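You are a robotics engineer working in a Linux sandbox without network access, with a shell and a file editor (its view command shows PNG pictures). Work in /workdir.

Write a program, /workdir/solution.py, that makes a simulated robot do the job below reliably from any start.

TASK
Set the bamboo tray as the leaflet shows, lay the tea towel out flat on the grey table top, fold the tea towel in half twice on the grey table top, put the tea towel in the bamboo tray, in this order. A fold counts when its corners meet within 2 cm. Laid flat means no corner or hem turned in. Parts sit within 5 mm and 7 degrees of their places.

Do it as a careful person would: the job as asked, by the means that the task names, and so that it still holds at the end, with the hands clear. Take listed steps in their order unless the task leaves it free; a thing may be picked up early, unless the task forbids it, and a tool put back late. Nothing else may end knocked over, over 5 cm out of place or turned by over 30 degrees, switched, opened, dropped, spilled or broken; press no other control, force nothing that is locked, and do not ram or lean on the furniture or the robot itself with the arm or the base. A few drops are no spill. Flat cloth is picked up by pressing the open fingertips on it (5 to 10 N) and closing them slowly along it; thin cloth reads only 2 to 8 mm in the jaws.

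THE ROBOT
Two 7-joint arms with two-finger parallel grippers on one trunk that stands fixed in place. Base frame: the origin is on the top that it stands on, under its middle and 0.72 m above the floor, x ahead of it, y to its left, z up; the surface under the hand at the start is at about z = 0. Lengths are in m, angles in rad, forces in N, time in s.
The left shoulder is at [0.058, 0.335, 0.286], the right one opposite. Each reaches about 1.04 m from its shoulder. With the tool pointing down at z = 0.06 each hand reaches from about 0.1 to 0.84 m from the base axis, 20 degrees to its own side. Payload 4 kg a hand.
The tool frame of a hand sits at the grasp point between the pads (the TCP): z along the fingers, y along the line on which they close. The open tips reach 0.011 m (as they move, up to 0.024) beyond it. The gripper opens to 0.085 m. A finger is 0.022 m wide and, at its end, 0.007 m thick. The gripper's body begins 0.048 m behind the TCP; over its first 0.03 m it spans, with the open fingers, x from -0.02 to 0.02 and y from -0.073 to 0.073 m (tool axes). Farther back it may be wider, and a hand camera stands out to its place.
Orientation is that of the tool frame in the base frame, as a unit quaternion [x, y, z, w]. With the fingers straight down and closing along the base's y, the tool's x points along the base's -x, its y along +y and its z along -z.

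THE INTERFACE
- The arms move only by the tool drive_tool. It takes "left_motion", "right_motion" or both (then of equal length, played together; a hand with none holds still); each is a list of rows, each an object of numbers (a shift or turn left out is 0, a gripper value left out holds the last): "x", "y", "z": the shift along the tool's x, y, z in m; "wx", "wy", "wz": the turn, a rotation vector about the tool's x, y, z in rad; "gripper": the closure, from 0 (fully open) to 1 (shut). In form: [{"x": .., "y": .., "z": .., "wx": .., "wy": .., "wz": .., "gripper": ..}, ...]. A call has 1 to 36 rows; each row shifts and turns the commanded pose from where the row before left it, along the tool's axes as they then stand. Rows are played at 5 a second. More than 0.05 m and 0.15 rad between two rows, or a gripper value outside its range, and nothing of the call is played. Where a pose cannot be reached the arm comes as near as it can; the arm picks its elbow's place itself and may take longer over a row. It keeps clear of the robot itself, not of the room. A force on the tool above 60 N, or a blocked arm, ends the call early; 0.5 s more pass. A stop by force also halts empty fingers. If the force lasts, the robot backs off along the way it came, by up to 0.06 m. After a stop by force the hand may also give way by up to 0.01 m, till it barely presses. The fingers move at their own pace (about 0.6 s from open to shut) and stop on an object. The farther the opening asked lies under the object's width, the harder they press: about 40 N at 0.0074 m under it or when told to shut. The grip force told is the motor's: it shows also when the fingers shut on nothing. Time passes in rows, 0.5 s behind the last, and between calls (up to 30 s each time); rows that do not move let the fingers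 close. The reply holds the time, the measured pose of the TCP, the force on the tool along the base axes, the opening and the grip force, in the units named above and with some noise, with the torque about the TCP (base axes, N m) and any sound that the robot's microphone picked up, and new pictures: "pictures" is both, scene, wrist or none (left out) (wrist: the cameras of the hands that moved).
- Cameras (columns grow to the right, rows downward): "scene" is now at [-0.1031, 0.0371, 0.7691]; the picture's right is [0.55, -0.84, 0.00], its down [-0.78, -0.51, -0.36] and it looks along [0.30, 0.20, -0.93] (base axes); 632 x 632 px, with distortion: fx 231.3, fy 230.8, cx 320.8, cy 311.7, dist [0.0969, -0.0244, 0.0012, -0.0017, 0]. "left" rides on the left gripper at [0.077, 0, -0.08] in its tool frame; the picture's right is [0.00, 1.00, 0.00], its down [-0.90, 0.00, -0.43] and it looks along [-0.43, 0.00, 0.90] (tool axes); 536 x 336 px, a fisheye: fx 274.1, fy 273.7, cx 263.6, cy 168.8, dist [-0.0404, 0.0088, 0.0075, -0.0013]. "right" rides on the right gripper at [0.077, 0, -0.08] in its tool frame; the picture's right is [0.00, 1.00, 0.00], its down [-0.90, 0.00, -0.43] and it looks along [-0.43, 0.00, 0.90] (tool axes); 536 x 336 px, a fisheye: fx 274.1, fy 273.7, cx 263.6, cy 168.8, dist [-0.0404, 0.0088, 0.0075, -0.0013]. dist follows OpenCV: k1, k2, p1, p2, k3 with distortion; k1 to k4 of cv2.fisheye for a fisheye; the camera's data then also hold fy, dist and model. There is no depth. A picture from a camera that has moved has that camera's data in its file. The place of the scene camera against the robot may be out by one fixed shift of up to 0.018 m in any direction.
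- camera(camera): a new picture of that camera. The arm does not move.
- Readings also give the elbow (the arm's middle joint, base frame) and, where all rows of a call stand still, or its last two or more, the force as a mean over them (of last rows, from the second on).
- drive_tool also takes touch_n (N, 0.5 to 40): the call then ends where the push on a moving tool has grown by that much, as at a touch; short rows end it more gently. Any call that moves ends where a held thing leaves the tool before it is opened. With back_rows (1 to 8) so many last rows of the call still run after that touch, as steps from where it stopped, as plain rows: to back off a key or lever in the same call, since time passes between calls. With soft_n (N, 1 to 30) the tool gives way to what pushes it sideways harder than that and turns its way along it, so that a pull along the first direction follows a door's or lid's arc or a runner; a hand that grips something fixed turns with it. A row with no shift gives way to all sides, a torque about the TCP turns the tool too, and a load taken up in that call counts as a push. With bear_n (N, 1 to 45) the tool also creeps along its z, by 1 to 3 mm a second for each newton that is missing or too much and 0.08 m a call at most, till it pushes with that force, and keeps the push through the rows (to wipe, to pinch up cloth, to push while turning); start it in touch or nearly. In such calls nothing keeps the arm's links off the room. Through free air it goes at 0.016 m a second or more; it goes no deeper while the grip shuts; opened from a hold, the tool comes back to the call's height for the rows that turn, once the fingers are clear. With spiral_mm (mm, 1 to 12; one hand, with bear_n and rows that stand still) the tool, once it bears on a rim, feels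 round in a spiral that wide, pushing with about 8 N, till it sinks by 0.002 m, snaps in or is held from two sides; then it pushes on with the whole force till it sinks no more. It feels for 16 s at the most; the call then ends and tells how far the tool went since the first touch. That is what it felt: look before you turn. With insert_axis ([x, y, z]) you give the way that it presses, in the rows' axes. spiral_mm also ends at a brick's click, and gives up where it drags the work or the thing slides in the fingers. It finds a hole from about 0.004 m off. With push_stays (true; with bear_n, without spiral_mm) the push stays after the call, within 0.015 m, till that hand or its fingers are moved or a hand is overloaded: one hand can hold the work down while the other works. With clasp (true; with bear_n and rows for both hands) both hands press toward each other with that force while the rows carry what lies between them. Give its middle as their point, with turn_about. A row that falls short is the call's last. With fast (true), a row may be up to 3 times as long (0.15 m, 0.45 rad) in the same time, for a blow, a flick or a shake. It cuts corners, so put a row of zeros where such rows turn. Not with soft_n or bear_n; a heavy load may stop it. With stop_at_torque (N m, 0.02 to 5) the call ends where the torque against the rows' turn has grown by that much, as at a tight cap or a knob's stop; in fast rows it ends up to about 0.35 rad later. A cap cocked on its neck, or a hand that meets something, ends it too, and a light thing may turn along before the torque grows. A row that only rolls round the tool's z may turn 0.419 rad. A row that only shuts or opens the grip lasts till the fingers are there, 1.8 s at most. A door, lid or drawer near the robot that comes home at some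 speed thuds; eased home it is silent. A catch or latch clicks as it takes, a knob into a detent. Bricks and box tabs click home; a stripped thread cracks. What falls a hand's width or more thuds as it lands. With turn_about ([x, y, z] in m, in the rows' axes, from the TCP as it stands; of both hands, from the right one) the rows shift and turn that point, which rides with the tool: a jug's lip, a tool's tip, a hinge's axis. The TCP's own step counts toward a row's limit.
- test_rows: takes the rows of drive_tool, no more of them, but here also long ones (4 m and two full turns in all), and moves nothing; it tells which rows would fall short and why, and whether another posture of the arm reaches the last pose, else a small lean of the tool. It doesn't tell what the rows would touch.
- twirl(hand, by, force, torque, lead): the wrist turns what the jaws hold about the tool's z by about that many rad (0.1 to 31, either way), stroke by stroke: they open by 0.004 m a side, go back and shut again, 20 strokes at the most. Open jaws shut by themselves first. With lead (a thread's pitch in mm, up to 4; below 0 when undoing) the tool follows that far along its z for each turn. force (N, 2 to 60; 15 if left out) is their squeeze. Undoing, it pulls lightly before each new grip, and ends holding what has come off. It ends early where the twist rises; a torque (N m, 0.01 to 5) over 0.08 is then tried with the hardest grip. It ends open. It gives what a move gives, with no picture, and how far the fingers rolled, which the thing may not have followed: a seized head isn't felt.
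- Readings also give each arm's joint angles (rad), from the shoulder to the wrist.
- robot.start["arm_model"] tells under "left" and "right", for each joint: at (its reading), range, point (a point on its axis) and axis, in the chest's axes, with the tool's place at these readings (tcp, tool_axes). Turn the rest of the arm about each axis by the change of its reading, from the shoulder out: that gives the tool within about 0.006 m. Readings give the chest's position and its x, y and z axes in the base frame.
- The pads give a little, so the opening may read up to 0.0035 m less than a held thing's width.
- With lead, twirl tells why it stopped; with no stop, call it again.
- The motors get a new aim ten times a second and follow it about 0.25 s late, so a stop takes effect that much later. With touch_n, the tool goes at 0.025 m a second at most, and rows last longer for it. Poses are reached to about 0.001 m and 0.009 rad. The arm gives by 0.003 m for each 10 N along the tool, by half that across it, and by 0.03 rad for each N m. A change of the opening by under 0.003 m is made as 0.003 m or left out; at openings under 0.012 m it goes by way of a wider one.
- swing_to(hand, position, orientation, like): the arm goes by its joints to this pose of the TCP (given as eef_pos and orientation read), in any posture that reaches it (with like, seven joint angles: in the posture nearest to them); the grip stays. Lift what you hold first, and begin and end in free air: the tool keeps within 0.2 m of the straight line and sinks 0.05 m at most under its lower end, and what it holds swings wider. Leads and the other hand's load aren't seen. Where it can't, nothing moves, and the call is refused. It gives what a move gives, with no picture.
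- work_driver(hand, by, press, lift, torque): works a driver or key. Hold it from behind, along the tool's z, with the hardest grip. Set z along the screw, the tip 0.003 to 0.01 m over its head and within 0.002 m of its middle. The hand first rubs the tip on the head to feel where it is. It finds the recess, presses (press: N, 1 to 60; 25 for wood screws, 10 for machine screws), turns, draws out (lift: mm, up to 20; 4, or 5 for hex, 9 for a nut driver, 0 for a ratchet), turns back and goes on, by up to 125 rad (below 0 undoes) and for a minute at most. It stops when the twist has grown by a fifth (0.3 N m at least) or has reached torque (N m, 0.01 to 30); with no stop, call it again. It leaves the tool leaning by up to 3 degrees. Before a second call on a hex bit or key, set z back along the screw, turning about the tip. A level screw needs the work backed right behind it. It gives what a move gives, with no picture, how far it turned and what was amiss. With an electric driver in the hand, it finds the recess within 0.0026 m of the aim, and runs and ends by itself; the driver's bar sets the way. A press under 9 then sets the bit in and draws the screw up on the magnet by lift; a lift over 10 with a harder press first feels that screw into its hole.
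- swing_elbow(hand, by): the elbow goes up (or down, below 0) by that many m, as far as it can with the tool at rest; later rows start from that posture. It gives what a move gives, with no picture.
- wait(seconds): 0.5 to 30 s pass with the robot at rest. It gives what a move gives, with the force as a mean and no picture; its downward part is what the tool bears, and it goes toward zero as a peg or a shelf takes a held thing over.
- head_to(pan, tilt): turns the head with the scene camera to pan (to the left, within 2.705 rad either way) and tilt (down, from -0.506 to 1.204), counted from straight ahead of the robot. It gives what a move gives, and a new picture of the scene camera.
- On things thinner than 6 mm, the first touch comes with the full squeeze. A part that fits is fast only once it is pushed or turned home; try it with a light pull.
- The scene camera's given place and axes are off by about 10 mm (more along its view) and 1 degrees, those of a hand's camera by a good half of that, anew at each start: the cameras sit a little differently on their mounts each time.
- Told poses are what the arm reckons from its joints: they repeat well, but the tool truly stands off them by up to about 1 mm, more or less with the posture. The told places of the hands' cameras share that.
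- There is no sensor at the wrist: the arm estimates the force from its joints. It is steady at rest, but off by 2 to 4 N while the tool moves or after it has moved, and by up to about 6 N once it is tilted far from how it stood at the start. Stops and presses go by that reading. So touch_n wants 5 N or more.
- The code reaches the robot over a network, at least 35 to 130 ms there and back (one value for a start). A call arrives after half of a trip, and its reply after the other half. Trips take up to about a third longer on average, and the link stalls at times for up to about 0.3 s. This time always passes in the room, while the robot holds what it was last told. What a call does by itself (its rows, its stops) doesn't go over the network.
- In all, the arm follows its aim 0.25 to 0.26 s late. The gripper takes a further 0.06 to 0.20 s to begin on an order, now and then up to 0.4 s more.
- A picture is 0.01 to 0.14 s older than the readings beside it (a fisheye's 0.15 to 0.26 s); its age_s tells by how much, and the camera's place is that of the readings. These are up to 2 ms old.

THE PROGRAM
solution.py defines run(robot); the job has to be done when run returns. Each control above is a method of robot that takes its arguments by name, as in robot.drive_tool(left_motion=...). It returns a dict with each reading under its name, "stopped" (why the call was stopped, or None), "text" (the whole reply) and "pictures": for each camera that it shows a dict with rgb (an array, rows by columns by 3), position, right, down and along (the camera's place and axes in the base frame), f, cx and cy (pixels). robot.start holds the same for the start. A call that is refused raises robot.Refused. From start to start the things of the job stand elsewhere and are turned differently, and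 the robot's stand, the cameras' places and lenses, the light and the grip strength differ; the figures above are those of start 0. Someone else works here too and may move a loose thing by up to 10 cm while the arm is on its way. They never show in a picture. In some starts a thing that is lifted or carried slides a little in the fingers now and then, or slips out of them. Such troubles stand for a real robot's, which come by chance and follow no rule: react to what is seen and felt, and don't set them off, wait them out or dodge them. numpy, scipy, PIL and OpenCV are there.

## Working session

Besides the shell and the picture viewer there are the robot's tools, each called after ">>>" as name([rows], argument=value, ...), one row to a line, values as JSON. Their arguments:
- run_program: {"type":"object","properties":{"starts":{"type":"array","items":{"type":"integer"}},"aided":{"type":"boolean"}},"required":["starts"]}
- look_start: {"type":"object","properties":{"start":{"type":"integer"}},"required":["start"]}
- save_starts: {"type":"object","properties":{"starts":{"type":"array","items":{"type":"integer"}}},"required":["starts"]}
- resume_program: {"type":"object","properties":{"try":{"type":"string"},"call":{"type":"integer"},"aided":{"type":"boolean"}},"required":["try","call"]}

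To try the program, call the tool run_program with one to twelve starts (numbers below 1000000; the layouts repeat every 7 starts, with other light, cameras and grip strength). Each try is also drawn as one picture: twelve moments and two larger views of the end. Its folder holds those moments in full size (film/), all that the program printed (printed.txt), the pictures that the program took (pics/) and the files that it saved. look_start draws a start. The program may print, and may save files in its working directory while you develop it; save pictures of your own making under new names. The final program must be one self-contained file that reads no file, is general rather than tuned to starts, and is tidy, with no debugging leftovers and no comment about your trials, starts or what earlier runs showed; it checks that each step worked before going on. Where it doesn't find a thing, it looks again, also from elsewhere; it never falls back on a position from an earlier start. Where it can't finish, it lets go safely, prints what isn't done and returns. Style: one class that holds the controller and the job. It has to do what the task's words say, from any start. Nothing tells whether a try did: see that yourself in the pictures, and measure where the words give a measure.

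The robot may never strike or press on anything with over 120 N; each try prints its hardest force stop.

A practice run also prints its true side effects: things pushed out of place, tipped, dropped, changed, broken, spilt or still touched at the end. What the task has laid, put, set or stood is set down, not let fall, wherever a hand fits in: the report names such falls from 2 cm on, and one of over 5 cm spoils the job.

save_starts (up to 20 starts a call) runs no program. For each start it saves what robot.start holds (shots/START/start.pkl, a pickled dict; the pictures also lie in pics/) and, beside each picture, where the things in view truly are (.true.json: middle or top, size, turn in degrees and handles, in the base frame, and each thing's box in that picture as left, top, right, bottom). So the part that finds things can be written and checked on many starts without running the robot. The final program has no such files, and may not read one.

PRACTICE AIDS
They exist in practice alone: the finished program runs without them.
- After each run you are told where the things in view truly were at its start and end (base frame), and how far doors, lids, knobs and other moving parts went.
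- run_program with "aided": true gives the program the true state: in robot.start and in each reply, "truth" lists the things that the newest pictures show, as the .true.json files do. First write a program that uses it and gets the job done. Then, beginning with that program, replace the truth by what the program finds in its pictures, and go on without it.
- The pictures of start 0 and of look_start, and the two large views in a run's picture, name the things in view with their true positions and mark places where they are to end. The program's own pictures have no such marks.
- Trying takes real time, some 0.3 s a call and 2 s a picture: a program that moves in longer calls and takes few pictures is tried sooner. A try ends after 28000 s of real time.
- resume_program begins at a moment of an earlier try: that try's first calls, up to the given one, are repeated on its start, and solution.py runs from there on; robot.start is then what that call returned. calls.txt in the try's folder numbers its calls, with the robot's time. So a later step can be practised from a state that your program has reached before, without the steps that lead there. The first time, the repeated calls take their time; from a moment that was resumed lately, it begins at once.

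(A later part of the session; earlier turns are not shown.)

```bash
cd /workdir && cat src/30_tray.py src/35_rings.py src/40_board.py
```

```text
    # ------------------------------------------------------------------ the tray

    def on_tray(self, points, tray=None):
        tray = self.tray if tray is None else tray
        return tray[:2] + self.turned(points, tray[2])

    def spot_tray(self, view):
        """Finds the tray roughly by its colour, and its end with the wells by their shade."""
        points = self.grid(np.array([0.45, 0.2]), 0.65, 0.003)
        warmth = self.warmth(self.sample(view, self.lifted(points, 0.012)))
        tray = self.best_rectangle(warmth - np.nanpercentile(warmth, 30) > 0.15, points, self.TRAY)
        if tray is None:
            return False

        def likeness(candidate):
            if self.tray is not None:
                return np.cos(candidate[2] - self.tray[2])
            return sum(self.ring_scores([view], self.on_tray(well, candidate), 0.012, self.BLOCK, [radius])[1].max()
                       for well, radius in zip(self.WELLS, self.WELL_RADII))

        self.tray = max((tray, tray + [0, 0, np.pi]), key=likeness)
        return True

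    def tray_edges(self, view, reach, wells):
        """Edges of the tray's outline and of the given wells: tray points, normals, camera rays and weights."""
        position, axes = self.camera_frame(view)
        eye = self.turned(position[:2] - self.tray[:2], -self.tray[2])
        features = []
        for normal in self.heading(np.arange(4) * np.pi / 2):
            side = normal * self.TRAY + np.outer(np.linspace(-0.9, 0.9, 25), self.turned(normal, np.pi / 2) * self.TRAY)
            top = np.where(side[:, 1] > 0.07, self.BLOCK, self.RIM) * ((eye - side) @ normal < 0)
            features.append((side, top, np.tile(normal, (25, 1)), lambda colours: -self.warmth(colours), 0.15))
        circle = self.heading(np.arange(40) * np.pi / 20)
        for well in wells:
            features.append((self.WELLS[well] + self.WELL_RADII[well] * circle, self.BLOCK, circle, self.brightness, 1))
        edges = []
        for points, z, normals, shade, weight in features:
            found, clear = self.edge_points(view, shade, self.lifted(self.on_tray(points), z),
                                            self.turned(normals, self.tray[2]), reach)
            weights = weight / np.linalg.norm(found - position, axis=1)
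            edges.append(np.column_stack([self.lifted(points, z), normals, (found - position) @ axes, weights])[clear])
        return np.split(np.vstack(edges), [3, 5, 8], axis=1)

    def fit_tray(self, views, wells, calibrate=False):
        """Fits the tray's place, and if asked the camera's mount, to its edges; False if they don't agree."""
        camera = views[0]["camera"]

        def misses(values, edges):
            parts = []
            for view, (points, normals, rays, weights) in zip(views, edges):
                position, axes = self.camera_frame(view, values[3:] if calibrate else None)
                rays = rays @ axes.T
                found = position[:2] + rays[:, :2] * (points[:, 2:] - position[2]) / rays[:, 2:]
                offsets = self.turned(found - values[:2], -values[2]) - points[:, :2]
                parts.append((offsets * normals).sum(1) * weights[:, 0])
            return np.concatenate(parts + [0.05 * values[3:]])

        for reach in (0.025, 0.012, 0.006, 0.004, 0.003):
            edges = [self.tray_edges(view, reach, wells if reach < 0.01 else ()) for view in views]
            if sum(len(points) for points, *_ in edges) < 25 * len(views):
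                return False
            fit = least_squares(misses, np.r_[self.tray, self.mounts[camera] if calibrate else []], args=(edges,),
                                loss="soft_l1", f_scale=reach / 5)
            self.tray = fit.x[:3]
            if calibrate:
                self.mounts[camera] = fit.x[3:]
        return np.median(np.abs(fit.fun)) < 0.003

    def calibrate(self, hand, sights):
        """Finds how the hand's camera sits on its mount, from views of the empty wells."""
        for _ in range(3):
            self.swing(hand, self.viewpoint(hand, self.lifted(self.tray[:2], 0), 0.28, self.tray[2] - 0.3))
            if self.spot_tray(self.look(hand)):
                views = [self.look_at(hand, self.lifted(self.on_tray(target), self.BLOCK), distance, self.tray[2] + yaw)
                         for *target, distance, yaw in sights]
                if self.fit_tray(views, range(4), calibrate=True):
                    return
            self.mounts[hand] = np.zeros(6)
            self.spot_tray(self.look("scene"))
        raise RuntimeError("the tray's wells could not be measured")

    def find_tray(self, wells=()):
        """Finds the tray anew from above."""
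        for distance, turn in ((0.22, -1.2), (0.32, -0.3), (0.32, 1.0), (0.32, -2.0)):
            view = self.look_at("left", self.lifted(self.on_tray([0, 0.02]), 0), distance, self.edge[0] + turn)
            if self.spot_tray(view) and self.fit_tray([view], wells):
                return
        raise RuntimeError("the tray was not found")

    # ------------------------------------------------------------------ round parts

    def ring_scores(self, views, centre, reach, z, radii, tint=None):
        """Points round the centre, and for each how well circles about it at height z follow edges in all views."""
        pitch = 0.001
        margin = round(max(radii) / pitch) + 4
        points = self.grid(centre, reach + margin * pitch, pitch)
        offsets = self.grid(np.zeros(2), margin * pitch, pitch)
        ring = sum(np.exp(-0.5 * ((np.linalg.norm(offsets, axis=-1) - radius) / (0.8 * pitch)) ** 2) for radius in radii)
        ring = (ring / ring.sum()).astype(np.float32)
        kernels = np.moveaxis(self.heading(2 * self.bearing(offsets)), -1, 0).astype(np.float32) * ring
        total, seen = 0, 0
        for view in views:
            colours = np.log(self.sample(view, self.lifted(points, z)) + 15)
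            if tint is not None:
                colours = (colours @ np.float32(tint))[..., None]
            gx, gy = (ndimage.gaussian_filter(colours, (0.8, 0.8, 0), order=order) for order in ((0, 1, 0), (1, 0, 0)))
            energy = (gx * gx + gy * gy).sum(-1)
            strongest = ndimage.maximum_filter(np.nan_to_num(energy), 5)
            weight = 1 / (strongest + 0.03 * np.sqrt(strongest) + 1e-6)
            for part, kernel in zip((gx * gx - gy * gy, 2 * gx * gy), kernels):
                total = total + cv2.filter2D(np.nan_to_num(part.sum(-1) * weight), -1, kernel)
            seen = seen + cv2.filter2D(np.isfinite(energy).astype(np.float32), -1, ring)
        inner = np.s_[margin:-margin, margin:-margin]
        return points[inner], (total / np.maximum(seen, 0.6 * len(views)))[inner]

    @staticmethod
    def peak(points, scores):
        """The place and the height of the highest score."""
        top = points.reshape(-1, 2)[scores.argmax()]
        weights = np.maximum(scores - 0.8 * scores.max(), 0) * (np.linalg.norm(points - top, axis=-1) < 0.003) + 1e-12
        return np.average(points, (0, 1), np.dstack([weights] * 2)), scores.max()

    def part_scores(self, views, name, foot, reach):
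        part = self.PARTS[name]
        return self.ring_scores(views, foot, reach, foot[2] + part["rim"], part["rings"], part.get("tint"))

    def part_near(self, views, name, foot, reach=0.008):
        """Where the part's foot stands if that is close to the given place, else None."""
        place, score = self.peak(*self.part_scores(views, name, foot, reach))
        self.note('near',name,place-foot[:2],score)
        return np.r_[place, foot[2]] if score > 0.22 and np.abs(place - foot[:2]).max() < reach - 0.002 else None

    def seat_of(self, name):
        part = self.PARTS[name]
        return np.r_[self.on_tray(self.WELLS[part["well"]]), part["seat"]]

    def free_wells(self):
        return [well for well in range(4) if all(self.PARTS[name]["well"] != well for name in self.placed)]

    def standing(self):
        """The foot of each part that is known to stand somewhere."""
        return {**self.loose, **{name: self.seat_of(name) for name in self.placed}}

    def find_parts(self, target, wanted):
        """Looks round the target from three sides for the parts that are not yet placed, the plainest first."""
        yaw = self.bearing(target - self.foot("left"))
        views = [self.look_at("left", self.lifted(target, 0.03), 0.24, yaw + turn) for turn in (1.4, 0, -1.4)]
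        self.loose = {}
        for name in ("lid", "timer", "cup", "bowl", "jar", "infuser"):
            if name in self.placed:
                continue
            finds = []
            for z in (0.0, self.FLOOR):
                points, scores = self.part_scores(views, name, self.lifted(target, z), 0.2)
                for other, foot in self.standing().items():
                    apart = self.PARTS[name]["rings"][0] + self.PARTS[other]["rings"][0] - 0.012
                    scores[np.linalg.norm(points - foot[:2], axis=-1) < apart] = 0
                place, score = self.peak(points, scores)
                finds.append((score, *place, z))
            self.note('find',name,*max(finds))
            if max(finds)[0] > 0.25:
                self.loose[name] = np.array(max(finds)[1:])
        return wanted in self.loose

    def search_parts(self, wanted, last_seen):
        """Finds the part: near where it was last seen, else anywhere on the free table."""
        others = [self.spot(along, inward) for along, inward in ((0.3, 0.14), (0.55, 0.2), (0.2, 0.3), (0.45, 0.3))]
        if not any(self.find_parts(target[:2], wanted) for target in [last_seen] + others):
            raise RuntimeError(f"the {wanted} was not found standing on the table")

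    def hand_points(self, pose, width):
        """Points on the fingers, the gripper's body and its camera."""
        gap, tip = width / 2, self.tip_reach(width)
        slices = [(0.011, gap, tip), (0.011, gap + 0.007, tip), (0.011, gap + 0.016, tip - 0.038),
                  (0.02, 0.6 * gap + 0.042, -0.042), (0.02, 0.073, -0.05), (0.035, 0.035, -0.05), (0.035, 0, -0.05)]
        points = [[x, y, z] for half, out, z in slices for x in (-half, 0, half) for y in (-out, out)]
        points += [[x, y, -0.065] for x in (0.055, 0.08, 0.1) for y in (-0.022, 0, 0.022)]
        return pose[:3] + np.array(points) @ self.tool_axes(pose).T

    def clearance(self, points, but=()):
        """The least gap between the points and the tray's rim or a standing part."""
        inside = np.abs(self.turned(points[:, :2] - self.tray[:2], -self.tray[2])) - self.TRAY
        gaps = [np.maximum(np.abs(inside.max(1) + 0.005) - 0.005, points[:, 2] - self.RIM)]
        for name, foot in self.standing().items():
            if name not in but:
                part = self.PARTS[name]
                gaps.append(np.maximum(np.linalg.norm(points[:, :2] - foot[:2], axis=1) - part["rings"][0],
                                       points[:, 2] - foot[2] - part["height"]))
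        return np.min(gaps)

    def roomy_yaw(self, tcp, width, liked, but=()):
        """The yaw near the liked one that leaves the left hand the most room at this place."""
        def merit(turn):
            pose = self.pose(tcp, tcp[2], liked + turn)
            twist = abs(self.wrap(pose[3] - self.outward("left", pose)))
            return min(self.clearance(self.hand_points(pose, width), but), 0.012) - 0.002 * abs(turn) - (twist > 2.7)

        return liked + max(np.radians(np.arange(-180, 180, 10)), key=merit)

    def carrying_height(self, start, end):
        """How high a carried part's foot has to be to pass from start to end."""
        way = np.linspace(start[:2], end[:2], 40)
        tops = [foot[2] + self.PARTS[other]["height"] for other, foot in self.standing().items()
                if np.linalg.norm(way - foot[:2], axis=1).min() < self.PARTS[other]["rings"][0] + 0.05]
        return max(tops + [self.RIM]) + 0.02

    def rise(self, hand, z):
        pose = self.here(hand)
        self.move(hand, self.reachable(hand, self.pose(pose, max(z, pose[2]), pose[3], pose[4:])), step=0.03)

    def pick_part(self, name):
        """Grips the part where it stands; gives its foot's place in the tool's axes, or None if it isn't held."""
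        part, foot = self.PARTS[name], self.loose.pop(name)
        opening = min(0.085, part["grip"] + 0.024)
        above = part["height"] - part["depth"] + self.tip_reach(part["grip"])
        yaw = self.roomy_yaw(foot + above * UP, opening, self.tray[2] - 0.5)
        hover = self.pose(foot[:2] - 0.012 * self.heading(yaw), max(0.11, foot[2] + part["height"] + 0.055), yaw)
        self.rise("left", 0.15)
        self.move("left", self.pose(hover, 0.15, yaw), hover, opening=opening)
        foot = self.part_near([self.look("left")], name, foot)
        if foot is None:
            return None
        self.move("left", self.pose(foot, hover[2] - 0.012, yaw))
        if not self.move("left", self.pose(foot, foot[2] + above, yaw), step=0.005, touch_n=7):
            return None
        self.set_opening(["left"], 0, rows=4)
        if not self.holds(name):
            self.set_opening(["left"], opening, rows=2)
            return None
        pose = self.here("left")
        return (foot - pose[:3]) @ self.tool_axes(pose) * [1, 0, 1]

    def holds(self, name):
        return abs(self.width("left") - self.PARTS[name]["grip"]) < 0.004

    def carry(self, held, yaw, *feet, **options):
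        """Takes the foot of the held part through these places."""
        axes = self.tool_axes(self.pose((0, 0), 0, yaw))
        return self.move("left", *(np.r_[foot - axes @ held, yaw, 0, 0] for foot in feet), **options)

    def lower(self, held, yaw, foot):
        """Lowers the held part toward this place till it touches; gives how far above the place that was."""
        self.carry(held, yaw, foot - 0.006 * UP, step=0.002, touch_n=5)
        return self.here("left")[2] - held[2] - foot[2]

    def mouth_for(self, view, name):
        """Where the part is to enter its well or vessel, if that shows where it is expected."""
        part, seat = self.PARTS[name], self.seat_of(name)
        if "into" in part:
            foot = self.part_near([view], part["into"], self.seat_of(part["into"]))
            if foot is None:
                return None
            return np.r_[foot[:2] + np.clip(seat - foot, -0.001, 0.001)[:2], foot[2] + self.PARTS[part["into"]]["height"]]
        place, score = self.peak(*self.ring_scores([view], seat, 0.008, self.BLOCK, [self.WELL_RADII[part["well"]]]))
        self.note('well',name,place-seat[:2],score)
        return np.r_[place, self.BLOCK] if score > 0.3 and np.abs(place - seat[:2]).max() < 0.006 else None

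    def place_part(self, name, held):
        """Carries the held part to its seat and lets it go there; False if it was lost or would not go in."""
        part = self.PARTS[name]
        below = [other for other in self.placed if self.PARTS[other]["well"] == part["well"]]
        top = max([self.RIM] + [self.PARTS[other]["seat"] + self.PARTS[other]["height"] for other in below])
        for _ in range(3):
            seat = self.seat_of(name)
            yaw = self.roomy_yaw(seat + held[2] * UP, part["grip"] + 0.02, self.tray[2], below)
            beside = self.on_tray(self.WELLS[part["well"]] - [0.01, 0.085])
            high = max(self.carrying_height(self.here("left"), beside), top + 0.02)
            self.rise("left", high + held[2])
            self.carry(held, yaw, self.lifted(beside, high), self.lifted(beside, top + 0.02), step=0.03)
            if not self.holds(name):
                return False
            mouth = self.mouth_for(self.look("left"), name)
            if mouth is not None:
                break
            self.find_tray()
        else:
            return False
        self.carry(held, yaw, self.lifted(mouth[:2], top + 0.02), mouth + 0.014 * UP, step=0.02)
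        if not self.holds(name):
            return False
        allowed = min(0.55 * (mouth[2] - seat[2]), 0.008)
        short = self.lower(held, yaw, self.lifted(mouth[:2], seat[2]))
        self.note('short',name,short)
        if allowed < short < mouth[2] - seat[2] + 0.006 and self.holds(name):
            self.drive({"left": [{}, {}]}, bear_n=8, spiral_mm=3)
            short = self.here("left")[2] - held[2] - seat[2]
            self.note('short',name,short,self.state['stopped'] or '')
        if not (-0.004 < short < allowed and self.holds(name)):
            return False
        self.set_opening(["left"], part["grip"] + 0.02, rows=3)
        return True

    def set_aside(self, name, held):
        """Stands the held part on the flat floor of the tray's recess, where it can be gripped anew."""
        yaw, spot = self.here("left")[3], self.lifted(self.on_tray(self.RECESS), self.FLOOR)
        high = self.carrying_height(self.here("left"), spot)
        self.rise("left", high + held[2])
        self.carry(held, yaw, self.lifted(spot[:2], high), spot + 0.02 * UP, step=0.03)
        if self.holds(name):
            self.lower(held, yaw, spot - 0.006 * UP)
        self.set_opening(["left"], self.PARTS[name]["grip"] + 0.02, rows=3)

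    def is_seated(self, name):
        """Looks at the part from close above, and at the tray from afar; a part beside its seat counts as loose."""
        part, seat, yaw = self.PARTS[name], self.seat_of(name), self.here("left")[3]
        high = max(0.135, seat[2] + part["height"] + 0.06)
        self.rise("left", high)
        for turn in (0, 1.5):
            facing = yaw - turn * np.sign(self.wrap(yaw - self.outward("left", self.here("left"))))
            self.move("left", self.pose(seat[:2] - 0.012 * self.heading(facing), high, facing), opening=0.085)
            view = self.look("left")
            self.find_tray([well for well in self.free_wells() if well != part["well"]])
            seat = self.seat_of(name)
            foot = self.part_near([view], name, seat, 0.014)
            if foot is not None:
                self.loose[name] = foot
                if np.linalg.norm(foot - seat) < 0.0045:
                    return True
        return False

    def set_part(self, name):
        """Sets the part in its place; one that has once gone astray may lean, and is first stood on a flat floor."""
        last_seen, astray = self.spot(0.3, 0.14), False
        for _ in range(8):
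            if name not in self.loose:
                self.rise("left", 0.18)
                self.search_parts(name, last_seen)
            last_seen = self.loose[name]
            held = self.pick_part(name)
            if held is None:
                continue
            may_lean = astray and np.linalg.norm(last_seen[:2] - self.on_tray(self.RECESS)) > 0.04
            if not may_lean and self.place_part(name, held):
                if self.is_seated(name):
                    self.placed.append(name)
                    del self.loose[name]
                    return
                last_seen = self.seat_of(name)
            else:
                if self.holds(name):
                    self.set_aside(name, held)
                last_seen = self.here("left")
                self.rise("left", 0.18)
                self.set_opening(["left"], 0.085)
            astray = True
        raise RuntimeError(f"the {name} could not be set in its place")

    def note(self, *a):
        log('NOTE', *[x if isinstance(x, str) else r3(x, 4) for x in a])

    def mark(self, tag):
        rep(self, tag)

    # ------------------------------------------------------------------ the parts board

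    def slide(self, start, way, force):
        """Sets the right hand's open fingertips on something flat and takes it along through the way's poses."""
        self.move("right", self.raised(start, 0.1), self.raised(start, 0.04), opening=0.085)
        self.move("right", start, step=0.004, touch_n=5)
        self.drive({"right": [{}, {}]}, bear_n=force)
        z = self.here("right")[2]
        self.move("right", *(self.pose(pose, z, pose[3]) for pose in way), step=0.02, bear_n=force)
        self.rise("right", 0.07)

    def find_board(self, expected):
        """The middle and turn of the empty board, which is darker and browner than the table."""
        for distance, turn in ((0.25, -1.4), (0.33, -0.6), (0.33, 0.6)):
            target = self.spot(max(self.on_table(expected)[0], 0.12), 0.14)
            view = self.look_at("right", self.lifted(target, 0), distance, self.edge[0] + turn)
            points = self.grid(target, 0.36, 0.002)
            colours = self.sample(view, self.lifted(points, self.FLOOR))
            warmth = self.warmth(colours) - self.warmth(self.table_colour(view))
            board = self.best_rectangle((warmth > 0.045) & (warmth < 0.16), points, self.BOARD)
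            if board is not None:
                return np.r_[board[:2], self.edge[0] + self.wrap(2 * (board[2] - self.edge[0])) / 2]
        raise RuntimeError("the parts board was not found")

    def move_board(self, goal):
        """Slides the board to the goal (x, y, yaw), by its end that is farther from the robot."""
        for _ in range(4):
            start, end = (self.pose(place[:2] + 0.07 * self.heading(place[2]), 0, place[2]) for place in (self.board, goal))
            self.slide(start, [end], 12)
            self.board = self.find_board(goal)
            self.note('board',self.board,goal)
            if np.linalg.norm(self.board[:2] - goal[:2]) < 0.02 and abs(self.board[2] - goal[2]) < 0.2:
                return
        raise RuntimeError("the parts board could not be slid")
```

```bash
cd /workdir && cat src/50_cloth.py; cat src/60_fold.py
```

```text
    # ------------------------------------------------------------------ seeing the towel

    def towel_map(self, view, centre, half, z=0.003):
        """The table round the centre from above: its points, their redness and their brightness."""
        points = self.grid(centre, half, self.PIXEL)
        colours = np.log((self.sample(view, self.lifted(points, z)) + 10) / (self.table_colour(view) + 10))
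        red = ndimage.gaussian_filter(np.minimum(colours @ [1, -2.5, 1.5], colours @ [1, -1, 0]), 0.8)
        smooth = ndimage.gaussian_filter(np.nan_to_num(red), 1)
        peaks = (smooth == ndimage.maximum_filter(smooth, 9)) & (smooth > 0.3)
        if peaks.sum() < 3:
            return None
        level = np.percentile(red[peaks & np.isfinite(red)], 70)
        weights = np.maximum(smooth - 0.45 * level, 0)
        sums = [ndimage.uniform_filter(weights * part, 7) for part in (points[..., 0], points[..., 1], 1)]
        peaks &= smooth > 0.55 * level
        towel = dict(points=points, red=red, light=colours[..., 0],
                     dots=np.column_stack([part[peaks] / sums[2][peaks] for part in sums[:2]]))
        self.trace_stripes(towel)
        towel["lattice"] = self.lattice(towel)
        return towel

    def map_values(self, towel, layer, points):
        columns, rows = np.moveaxis((points - towel["points"][0, 0]) / self.PIXEL, -1, 0)
        return ndimage.map_coordinates(towel[layer], [rows, columns], order=1, cval=np.nan)

    def trace_stripes(self, towel):
        """Adds to the map the four stripes of each crossing, which of them end at a hem, and the towel's area."""
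        dots, radii = towel["dots"], np.arange(0.0, 0.062, 0.001)
        fan = self.heading(np.radians(np.arange(0, 360, 4)))
        rays = self.map_values(towel, "red", dots[:, None, None] + fan[:, None] * radii[:, None])
        lines = np.nan_to_num(rays[..., 10:30]).clip(0, 0.2).sum(-1).reshape(-1, 2, 45).sum(1)
        first = lines.argmax(1)
        across = first[:, None] + np.arange(16, 30)
        second = first + 16 + np.take_along_axis(lines, across % 45, 1).argmax(1)
        picks = np.column_stack([first, second, first + 45, second + 45]) % 90
        ways, rays = fan[picks], np.take_along_axis(rays, picks[..., None], 1)
        limit = max(0.03, 0.5 * np.percentile(np.nan_to_num(rays[..., 20]), 65))
        lengths = radii[np.argmax(~(rays > limit) | (radii == radii[-1]), -1)]

        ends = dots[:, None] + ways * lengths[..., None]
        patch = self.grid(np.zeros(2), 0.008, 0.004).reshape(-1, 2)
        beyond = self.map_values(towel, "red", (ends + 0.016 * ways)[:, :, None] + patch).max(-1)
        free = (lengths > 0.007) & (lengths < 0.033) & (beyond < 1.2 * limit)
        owners, outward = np.nonzero(free)[0], ways[free]
        offsets = dots[owners] - dots[owners, None]
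        beside = (np.abs(np.linalg.norm(offsets, axis=-1) - self.PITCH) < 0.01) & (outward @ outward.T > 0.85) \
            & (np.abs((offsets * outward).sum(-1)) < 0.016) & (np.abs(lengths[free] - lengths[free][:, None]) < 0.008)
        hems = np.full(free.shape, -1)
        hems[free] = connected_components(beside, directed=False)[1]

        near = np.linalg.norm(towel["points"][:, :, None] - dots, axis=-1).min(-1) < 0.06
        stripes = ndimage.binary_opening(near & (towel["red"] > limit))
        apart = ndimage.distance_transform_edt(~stripes) * self.PIXEL > 0.025
        area = ndimage.binary_fill_holes(ndimage.distance_transform_edt(~apart) * self.PIXEL > 0.025)
        towel.update(ways=ways, lengths=lengths, hems=hems, stripes=stripes, area=area)

    def hem_points(self, towel, inset, aside):
        """For each stripe that ends at a hem: a point inset from it, the way out, and the hem's number.

        Fourth comes how many stripes show on both hems of the corner that the stripe is next to, if any;
        there the point lies aside from the other hem.
        """
        hems = towel["hems"]
        counts = np.bincount(hems.ravel() + 1)[hems + 1] * (hems >= 0)
        dots, arms = np.nonzero(counts > 1)
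        ahead, beside = (towel["ways"] * ((counts > 1) * (towel["lengths"] - by))[..., None] for by in (inset, aside))
        points = towel["dots"][dots] + ahead[dots, arms] + beside[dots, arms - 1] + beside[dots, arms - 3]
        corners = np.minimum(counts[dots, arms], np.maximum(counts[dots, arms - 1], counts[dots, arms - 3]))
        return points, towel["ways"][dots, arms], hems[dots, arms], corners

    def rim_points(self, towel):
        """Points a little inside the towel's outline."""
        outline = max(self.outlines(towel["area"]), key=len)
        points = towel["points"][outline[::5, 0, 1], outline[::5, 0, 0]]
        return points + 0.014 * self.heading(self.bearing(points.mean(0) - points))

    def towel_axes(self, towel):
        """Unit vectors along the stripes: the first near the table edge's direction, the second pointing inward."""
        turns = np.exp(4j * (self.bearing(towel["ways"]) - self.edge[0]))
        return self.heading(self.edge[0] + np.angle(turns.sum()) / 4 + np.array([0, np.pi / 2]))

    def lattice(self, towel):
        """The top layer's crossings as an array, in their order along the towel's axes; NaN where one doesn't show."""
        dots, axes = towel["dots"], self.towel_axes(towel)
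        drooping = self.on_table(dots)[:, 1] < 0.002
        queue = [np.linalg.norm(dots - dots.mean(0), axis=1).argmin()]
        cells = {queue[0]: (0, 0)}
        for dot in queue:
            for step in ((1, 0), (0, 1), (-1, 0), (0, -1)):
                way = step @ axes + towel["ways"][dot, np.argmax(towel["ways"][dot] @ (step @ axes))]
                gaps = np.linalg.norm(dots - dots[dot] - self.PITCH * way / np.linalg.norm(way), axis=1)
                if gaps.min() < 0.009 and gaps.argmin() not in cells and not drooping[gaps.argmin()]:
                    cells[gaps.argmin()] = np.add(cells[dot], step)
                    queue.append(gaps.argmin())
        cells = np.array(list(cells.values()))
        lattice = np.full((*np.ptp(cells, axis=0) + 1, 2), np.nan)
        lattice[tuple((cells - cells.min(0)).T)] = dots[queue]
        return lattice

    def lattice_point(self, lattice, cell):
        """Where the cloth lies at these lattice coordinates, going by the crossings near them."""
        cells = np.argwhere(np.isfinite(lattice[..., 0]))
        weights = 1 / (0.5 + np.linalg.norm(cells - cell, axis=1)[:, None]) ** 2
        terms = np.column_stack([np.ones(len(cells)), cells - cell])
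        return np.linalg.lstsq(terms * weights, lattice[tuple(cells.T)] * weights, rcond=None)[0][0]

    def stripe_ends(self, towel, axis, end):
        """How far the stripes run on beyond the lattice's low (0) or high (1) end of this axis, in any layer."""
        rows = np.moveaxis(towel["lattice"], axis, 0)[::1 - 2 * end]
        outer, inner = (np.array([self.lattice_point(rows, (row, k)) for k in range(rows.shape[1])]) for row in (0, 1))
        ways, radii = self.heading(self.bearing(outer - inner))[:, None], np.arange(0, 0.07, 0.001)
        rays = np.max([self.map_values(towel, "red", outer[:, None] + ways * radii[:, None] + self.turned(ways, np.pi / 2) * aside)
                       for aside in np.linspace(-0.012, 0.012, 7)], axis=0)
        red = rays > 0.5 * np.nanmedian(self.map_values(towel, "red", (outer + inner) / 2))
        return radii[np.argmin(ndimage.grey_closing(red, (1, 7)) & (radii < radii[-1]), 1)]

    def margins(self, towel):
        """How far the hems lie beyond the outer crossings: for each of the towel's axes, backward and forward."""
        return np.array([[np.median(self.stripe_ends(towel, axis, end)) for end in (0, 1)] for axis in (0, 1)])

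    def towel_corners(self, towel, margins):
        """The corners of the top layer, indexed by the low (0) or high (1) end of each of the towel's axes."""
        lattice = towel["lattice"]
        cells = margins / self.PITCH * [-1, 1] + np.outer(np.subtract(lattice.shape[:2], 1), [0, 1])
        return np.array([[self.lattice_point(lattice, (x, y)) for y in cells[1]] for x in cells[0]])

    def lies_open(self, towel):
        """Whether nearly all crossings show in their lattice."""
        shown = np.isfinite(towel["lattice"][..., 0])
        return sorted(shown.shape) == sorted(self.LATTICE) and shown.sum() >= shown.size - 2

    def turned_in(self, towel):
        """How much is missing from the open towel's hems or corners where that is most."""
        margins = self.margins(towel)
        missing = [margins[axis, end] - self.stripe_ends(towel, axis, end).min() for axis, end in np.ndindex(2, 2)]
        missing += list(self.PITCH - margins.sum(1))
        corners, steps = self.towel_corners(towel, margins).reshape(4, 2), np.arange(-0.012, 0.03, 0.001)
        for corner, inward in zip(corners, np.array([[1, 1], [1, -1], [-1, 1], [-1, -1]]) @ self.towel_axes(towel)):
            line = corner + np.outer(steps, inward)
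            light, red = (self.map_values(towel, layer, line) for layer in ("light", "red"))
            missing.append(steps[np.argmax((light > light[:4].mean() + 0.08) | (red > 0.15) | (steps == steps[-1]))])
        self.note('missing',np.array(missing)*1e3)
        return max(missing)

    def towel_bounds(self, towel):
        """The towel's axes, and the least and the greatest coordinates along them that any layer reaches."""
        axes = self.towel_axes(towel)
        return axes, *np.percentile(towel["points"][towel["stripes"]] @ axes.T, (0.2, 99.8), axis=0)

    def outer_corner(self, towel, ends):
        """The corner of the outline round all layers, at the low (0) or high (1) end of each of the towel's axes."""
        ways = self.towel_axes(towel) * (2 * np.array(ends) - 1)[:, None]
        places = towel["points"][towel["stripes"]] @ ways.T
        near = np.linalg.norm(places - places[places.sum(1).argmax()], axis=1) < 0.06
        return np.percentile(places[near], 99, axis=0) @ ways

    def is_folded(self, towel, size, corners):
        """Whether the folded towel has this size, and its layers meet at these corners (ends: top layer's margins)."""
        if towel is None or min(towel["lattice"].shape[:2]) < 3:
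            return False
        _, low, high = self.towel_bounds(towel)
        gaps = [self.stripe_ends(towel, axis, ends[axis])[-ends[1 - axis]] - margins[axis]
                for ends, margins in corners.items() for axis in (0, 1)]
        self.note('folded', (high - low - size) * 1e3, np.array(gaps) * 1e3, towel['lattice'].shape)
        return np.abs(high - low - size).max() < 0.024 and np.abs(gaps).max() < 0.02

    # ------------------------------------------------------------------ folding the towel

    def fold_lengthwise(self, towel):
        """Lifts the towel's long middle line with both hands till the halves hang together, and lays them down turned."""
        right, left = self.towel_corners(towel, self.margins(towel)).mean(1)
        middle, direction, span = (left + right) / 2, self.bearing(left - right), np.linalg.norm(left - right) - 2 * self.EAR
        if not self.pinch(self.pair(middle, 0.024, direction, span, 0), 0.055):
            return False
        self.follow_pairs(self.pair(middle, 0.19, direction, span, 0), step=0.02)
        if self.OVER:
            return self.sweep(self.spot(0.305, 0.19), self.edge[0], span, 0, 1,
                              [(0.23, 0.19), (0.23, 0.1), (0.11, 0.1), (0.04, 0.055), (0, 0.034)])
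        self.follow_pairs(self.pair(self.spot(0.26, 0.18), 0.19, self.edge[0] + np.pi / 4, span, 0), step=0.025)
        return self.sweep(self.spot(0.41, 0.19), self.edge[0] + np.pi / 2, span, 0, -1,
                          [(0.23, 0.19), (0.23, 0.158), (0.17, 0.135), (0.11, 0.11), (0.04, 0.065), (0, 0.034)])

    def tipped(self, point, z, way, lean):
        """A pose for the right hand, tipped by lean degrees along the way, with the fingers closing along it."""
        return self.pose(point, z, self.bearing(way) - np.pi / 2, np.radians(lean) * way)

    def grip_overhang(self, point, way, opening):
        """Grips all layers where the towel stands out over the table's edge, on the line through this point.

        The lower fingertip feels for the edge and stays close to it while the fingers shut, to scoop up what droops.
        """
        def at(tips, z, lean, width):
            reach = self.tip_reach(width) * np.sin(np.radians(lean)) - width / 2 * np.cos(np.radians(lean))
            return self.tipped(self.at_edge(point, way, tips - reach), z, way, lean)

        self.rise("right", 0.12)
        self.move("right", at(-0.09, 0.12, 45, opening), at(-0.05, 0.012, 78, opening), opening=opening)
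        self.move("right", at(-0.003, 0.0065, 78, opening), step=0.012)
        self.move("right", at(0.007, 0.0065, 78, opening), step=0.002, touch_n=7)
        felt = self.on_table(self.here("right"))[1] - self.on_table(at(0, 0.0065, 78, opening))[1]
        self.note('felt',felt)
        self.move("right", at(felt - 0.002, 0.0065, 78, 0), step=0.0015, opening=0, gradually=True)
        self.set_opening(["right"], 0)
        if self.has_cloth("right"):
            self.move("right", self.raised(self.here("right"), 0.012))
            return True
        self.set_opening(["right"], opening)
        self.move("right", at(-0.05, 0.012, 78, opening), at(-0.09, 0.12, 45, opening))
        return False

    def at_edge(self, point, way, inward):
        """The point, moved along the way till it is so far in from the table's edge."""
        return point + way * (inward - self.on_table(point)[1]) / (way @ self.heading(self.edge[0] + np.pi / 2))

    def fold_crosswise(self, strip, margins):
        """Draws the strip's end a little over the table's edge, grips it there and takes it to the other end."""
        for _ in range(3):
            across, lengthwise = self.towel_axes(strip)
            near, far = self.strip_corners(strip, margins)
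            end, yaw = near + 0.05 * across, self.bearing(-lengthwise)
            start, goal = (self.pose(place + 0.02 * across + 0.06 * lengthwise, 0, yaw)
                           for place in (end, self.at_edge(end, lengthwise, -self.OVERHANG)))
            self.slide(start, [goal], 4)
            strip = self.see_towel()
            if strip is None or min(strip["lattice"].shape[:2]) < 3:
                return
            near, far = self.strip_corners(strip, margins)
            lengthwise = self.heading(self.bearing(far - near))
            across = self.turned(lengthwise, -np.pi / 2)
            end = near + 0.05 * across
            self.note('cross',self.on_table(near),self.on_table(far),self.on_table(end))
            if abs(self.on_table(end)[1] + self.OVERHANG) < 0.006 and self.grip_overhang(end, lengthwise, 0.05):
                break
        else:
            return
        start = self.here("right")[:2]
        goal = far + 0.05 * across - (0.042 + (start - near) @ lengthwise) * lengthwise
        way = [(0.05, 0.05, 60), (0.23, 0.13, 40), (0.6, 0.18, 15), (0.87, 0.135, 0), (0.95, 0.075, 0), (1, 0.037, 0)]
        self.move("right", *(self.tipped(start + part * (goal - start), z, lengthwise, lean) for part, z, lean in way), step=0.02)
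        self.comb_out(["right"], lengthwise)

    def strip_corners(self, strip, margins):
        """The open corners of the once folded towel, as if its near end didn't droop over the table's edge."""
        unseen = (max(self.LATTICE) - strip["lattice"].shape[1]) * self.PITCH
        return self.towel_corners(strip, margins + [[0, 0], [unseen, 0]])[0]

    def stow(self, packet):
        """Turns the packet's open end over the table's edge, grips it there and draws it into the tray's recess."""
        self.find_tray()
        self.park("left")
        axes, low, high = self.towel_bounds(packet)
        middle, inward = (low + high) / 2 @ axes, self.heading(self.edge[0] + np.pi / 2)
        goal = self.spot(0.27, (high - low)[1] / 2 - self.OVERHANG)
        self.slide(self.pose(middle, 0, self.bearing(-axes[1])),
                   [self.pose((middle + goal) / 2, 0, self.edge[0]), self.pose(goal + 0.03 * inward, 0, self.bearing(inward)),
                    self.pose(goal, 0, self.bearing(inward))], 4)
        packet = self.see_towel()
        if packet is None:
            return
        (across, lengthwise), low, high = self.towel_bounds(packet)
        self.note('stow',self.on_table(low[1]*lengthwise+high[0]*across),high-low)
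        if not self.grip_overhang((high[0] - 0.048) * across + low[1] * lengthwise, lengthwise, 0.065):
            return
        start = self.here("right")[:2]
        way = self.heading(self.tray[2])
        line = [(0.115, 0.23, 65), (0.105, 0.175, 65), (0.045, 0.16, 65), (-0.035, 0.105, 62), (-0.063, 0.07, 55),
                (-0.086, 0.04, 45)]
        line = [self.tipped(self.on_tray(self.RECESS + [x, -0.015]), z, way, lean) for x, z, lean in line]
        halfway = self.heading(self.bearing(way + lengthwise))
        if self.move("right", self.tipped(start + 0.015 * lengthwise, 0.08, lengthwise, 70),
                     self.tipped(start + 0.085 * lengthwise, 0.19, lengthwise, 65),
                     self.tipped(self.on_tray(self.RECESS - [0.185, 0.03]), 0.23, halfway, 65), line[0]):
            self.move("right", *line[1:], step=0.02)
        self.let_go(["right"], 0.025)

    def see_recess(self):
        """The map of the tray's recess, or None unless the towel lies all inside the tray."""
        middle = self.on_tray(self.RECESS)
        self.rise("right", 0.2)
        self.move("right", self.viewpoint("right", self.lifted(middle, 0), 0.28, self.tray[2]), opening=0.085)
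        towel = self.towel_map(self.look("right"), middle, 0.24, 0.012)
        if towel is None or not towel["stripes"].any():
            return None
        places = np.abs(self.turned(towel["points"][towel["stripes"]] - self.tray[:2], -self.tray[2]))
        self.note('recess',self.TRAY-np.percentile(places, 99.8, axis=0))
        return towel if np.all(np.percentile(places, 99.8, axis=0) < self.TRAY) else None

    def fold_and_stow(self):
        """Takes the towel from any state through all its steps; False as soon as one has not worked."""
        for _ in range(4):
            towel = self.spread_towel()
            margins = self.margins(towel)
            self.mark('FLAT')
            if self.fold_lengthwise(towel, margins):
                break
        (back, front), (near, far) = margins
        width, length = self.PITCH * np.sort(self.LATTICE)
        strip = self.see_towel()
        self.mark('FOLD1')
        if not self.is_folded(strip, (width / 2, length), {(0, 0): (front, near), (0, 1): (front, far)}):
            return False
        self.fold_crosswise(strip, margins)
        packet = self.see_towel()
        self.mark('FOLD2')
        if not self.is_folded(packet, (width / 2, length / 2), {(0, 1): (back, near)}):
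            return False
        self.stow(packet)
        packet = self.see_recess()
        self.mark('STOWED')
        return self.is_folded(packet, (length / 2, width / 2), {(0, 0): (near, back)})
```

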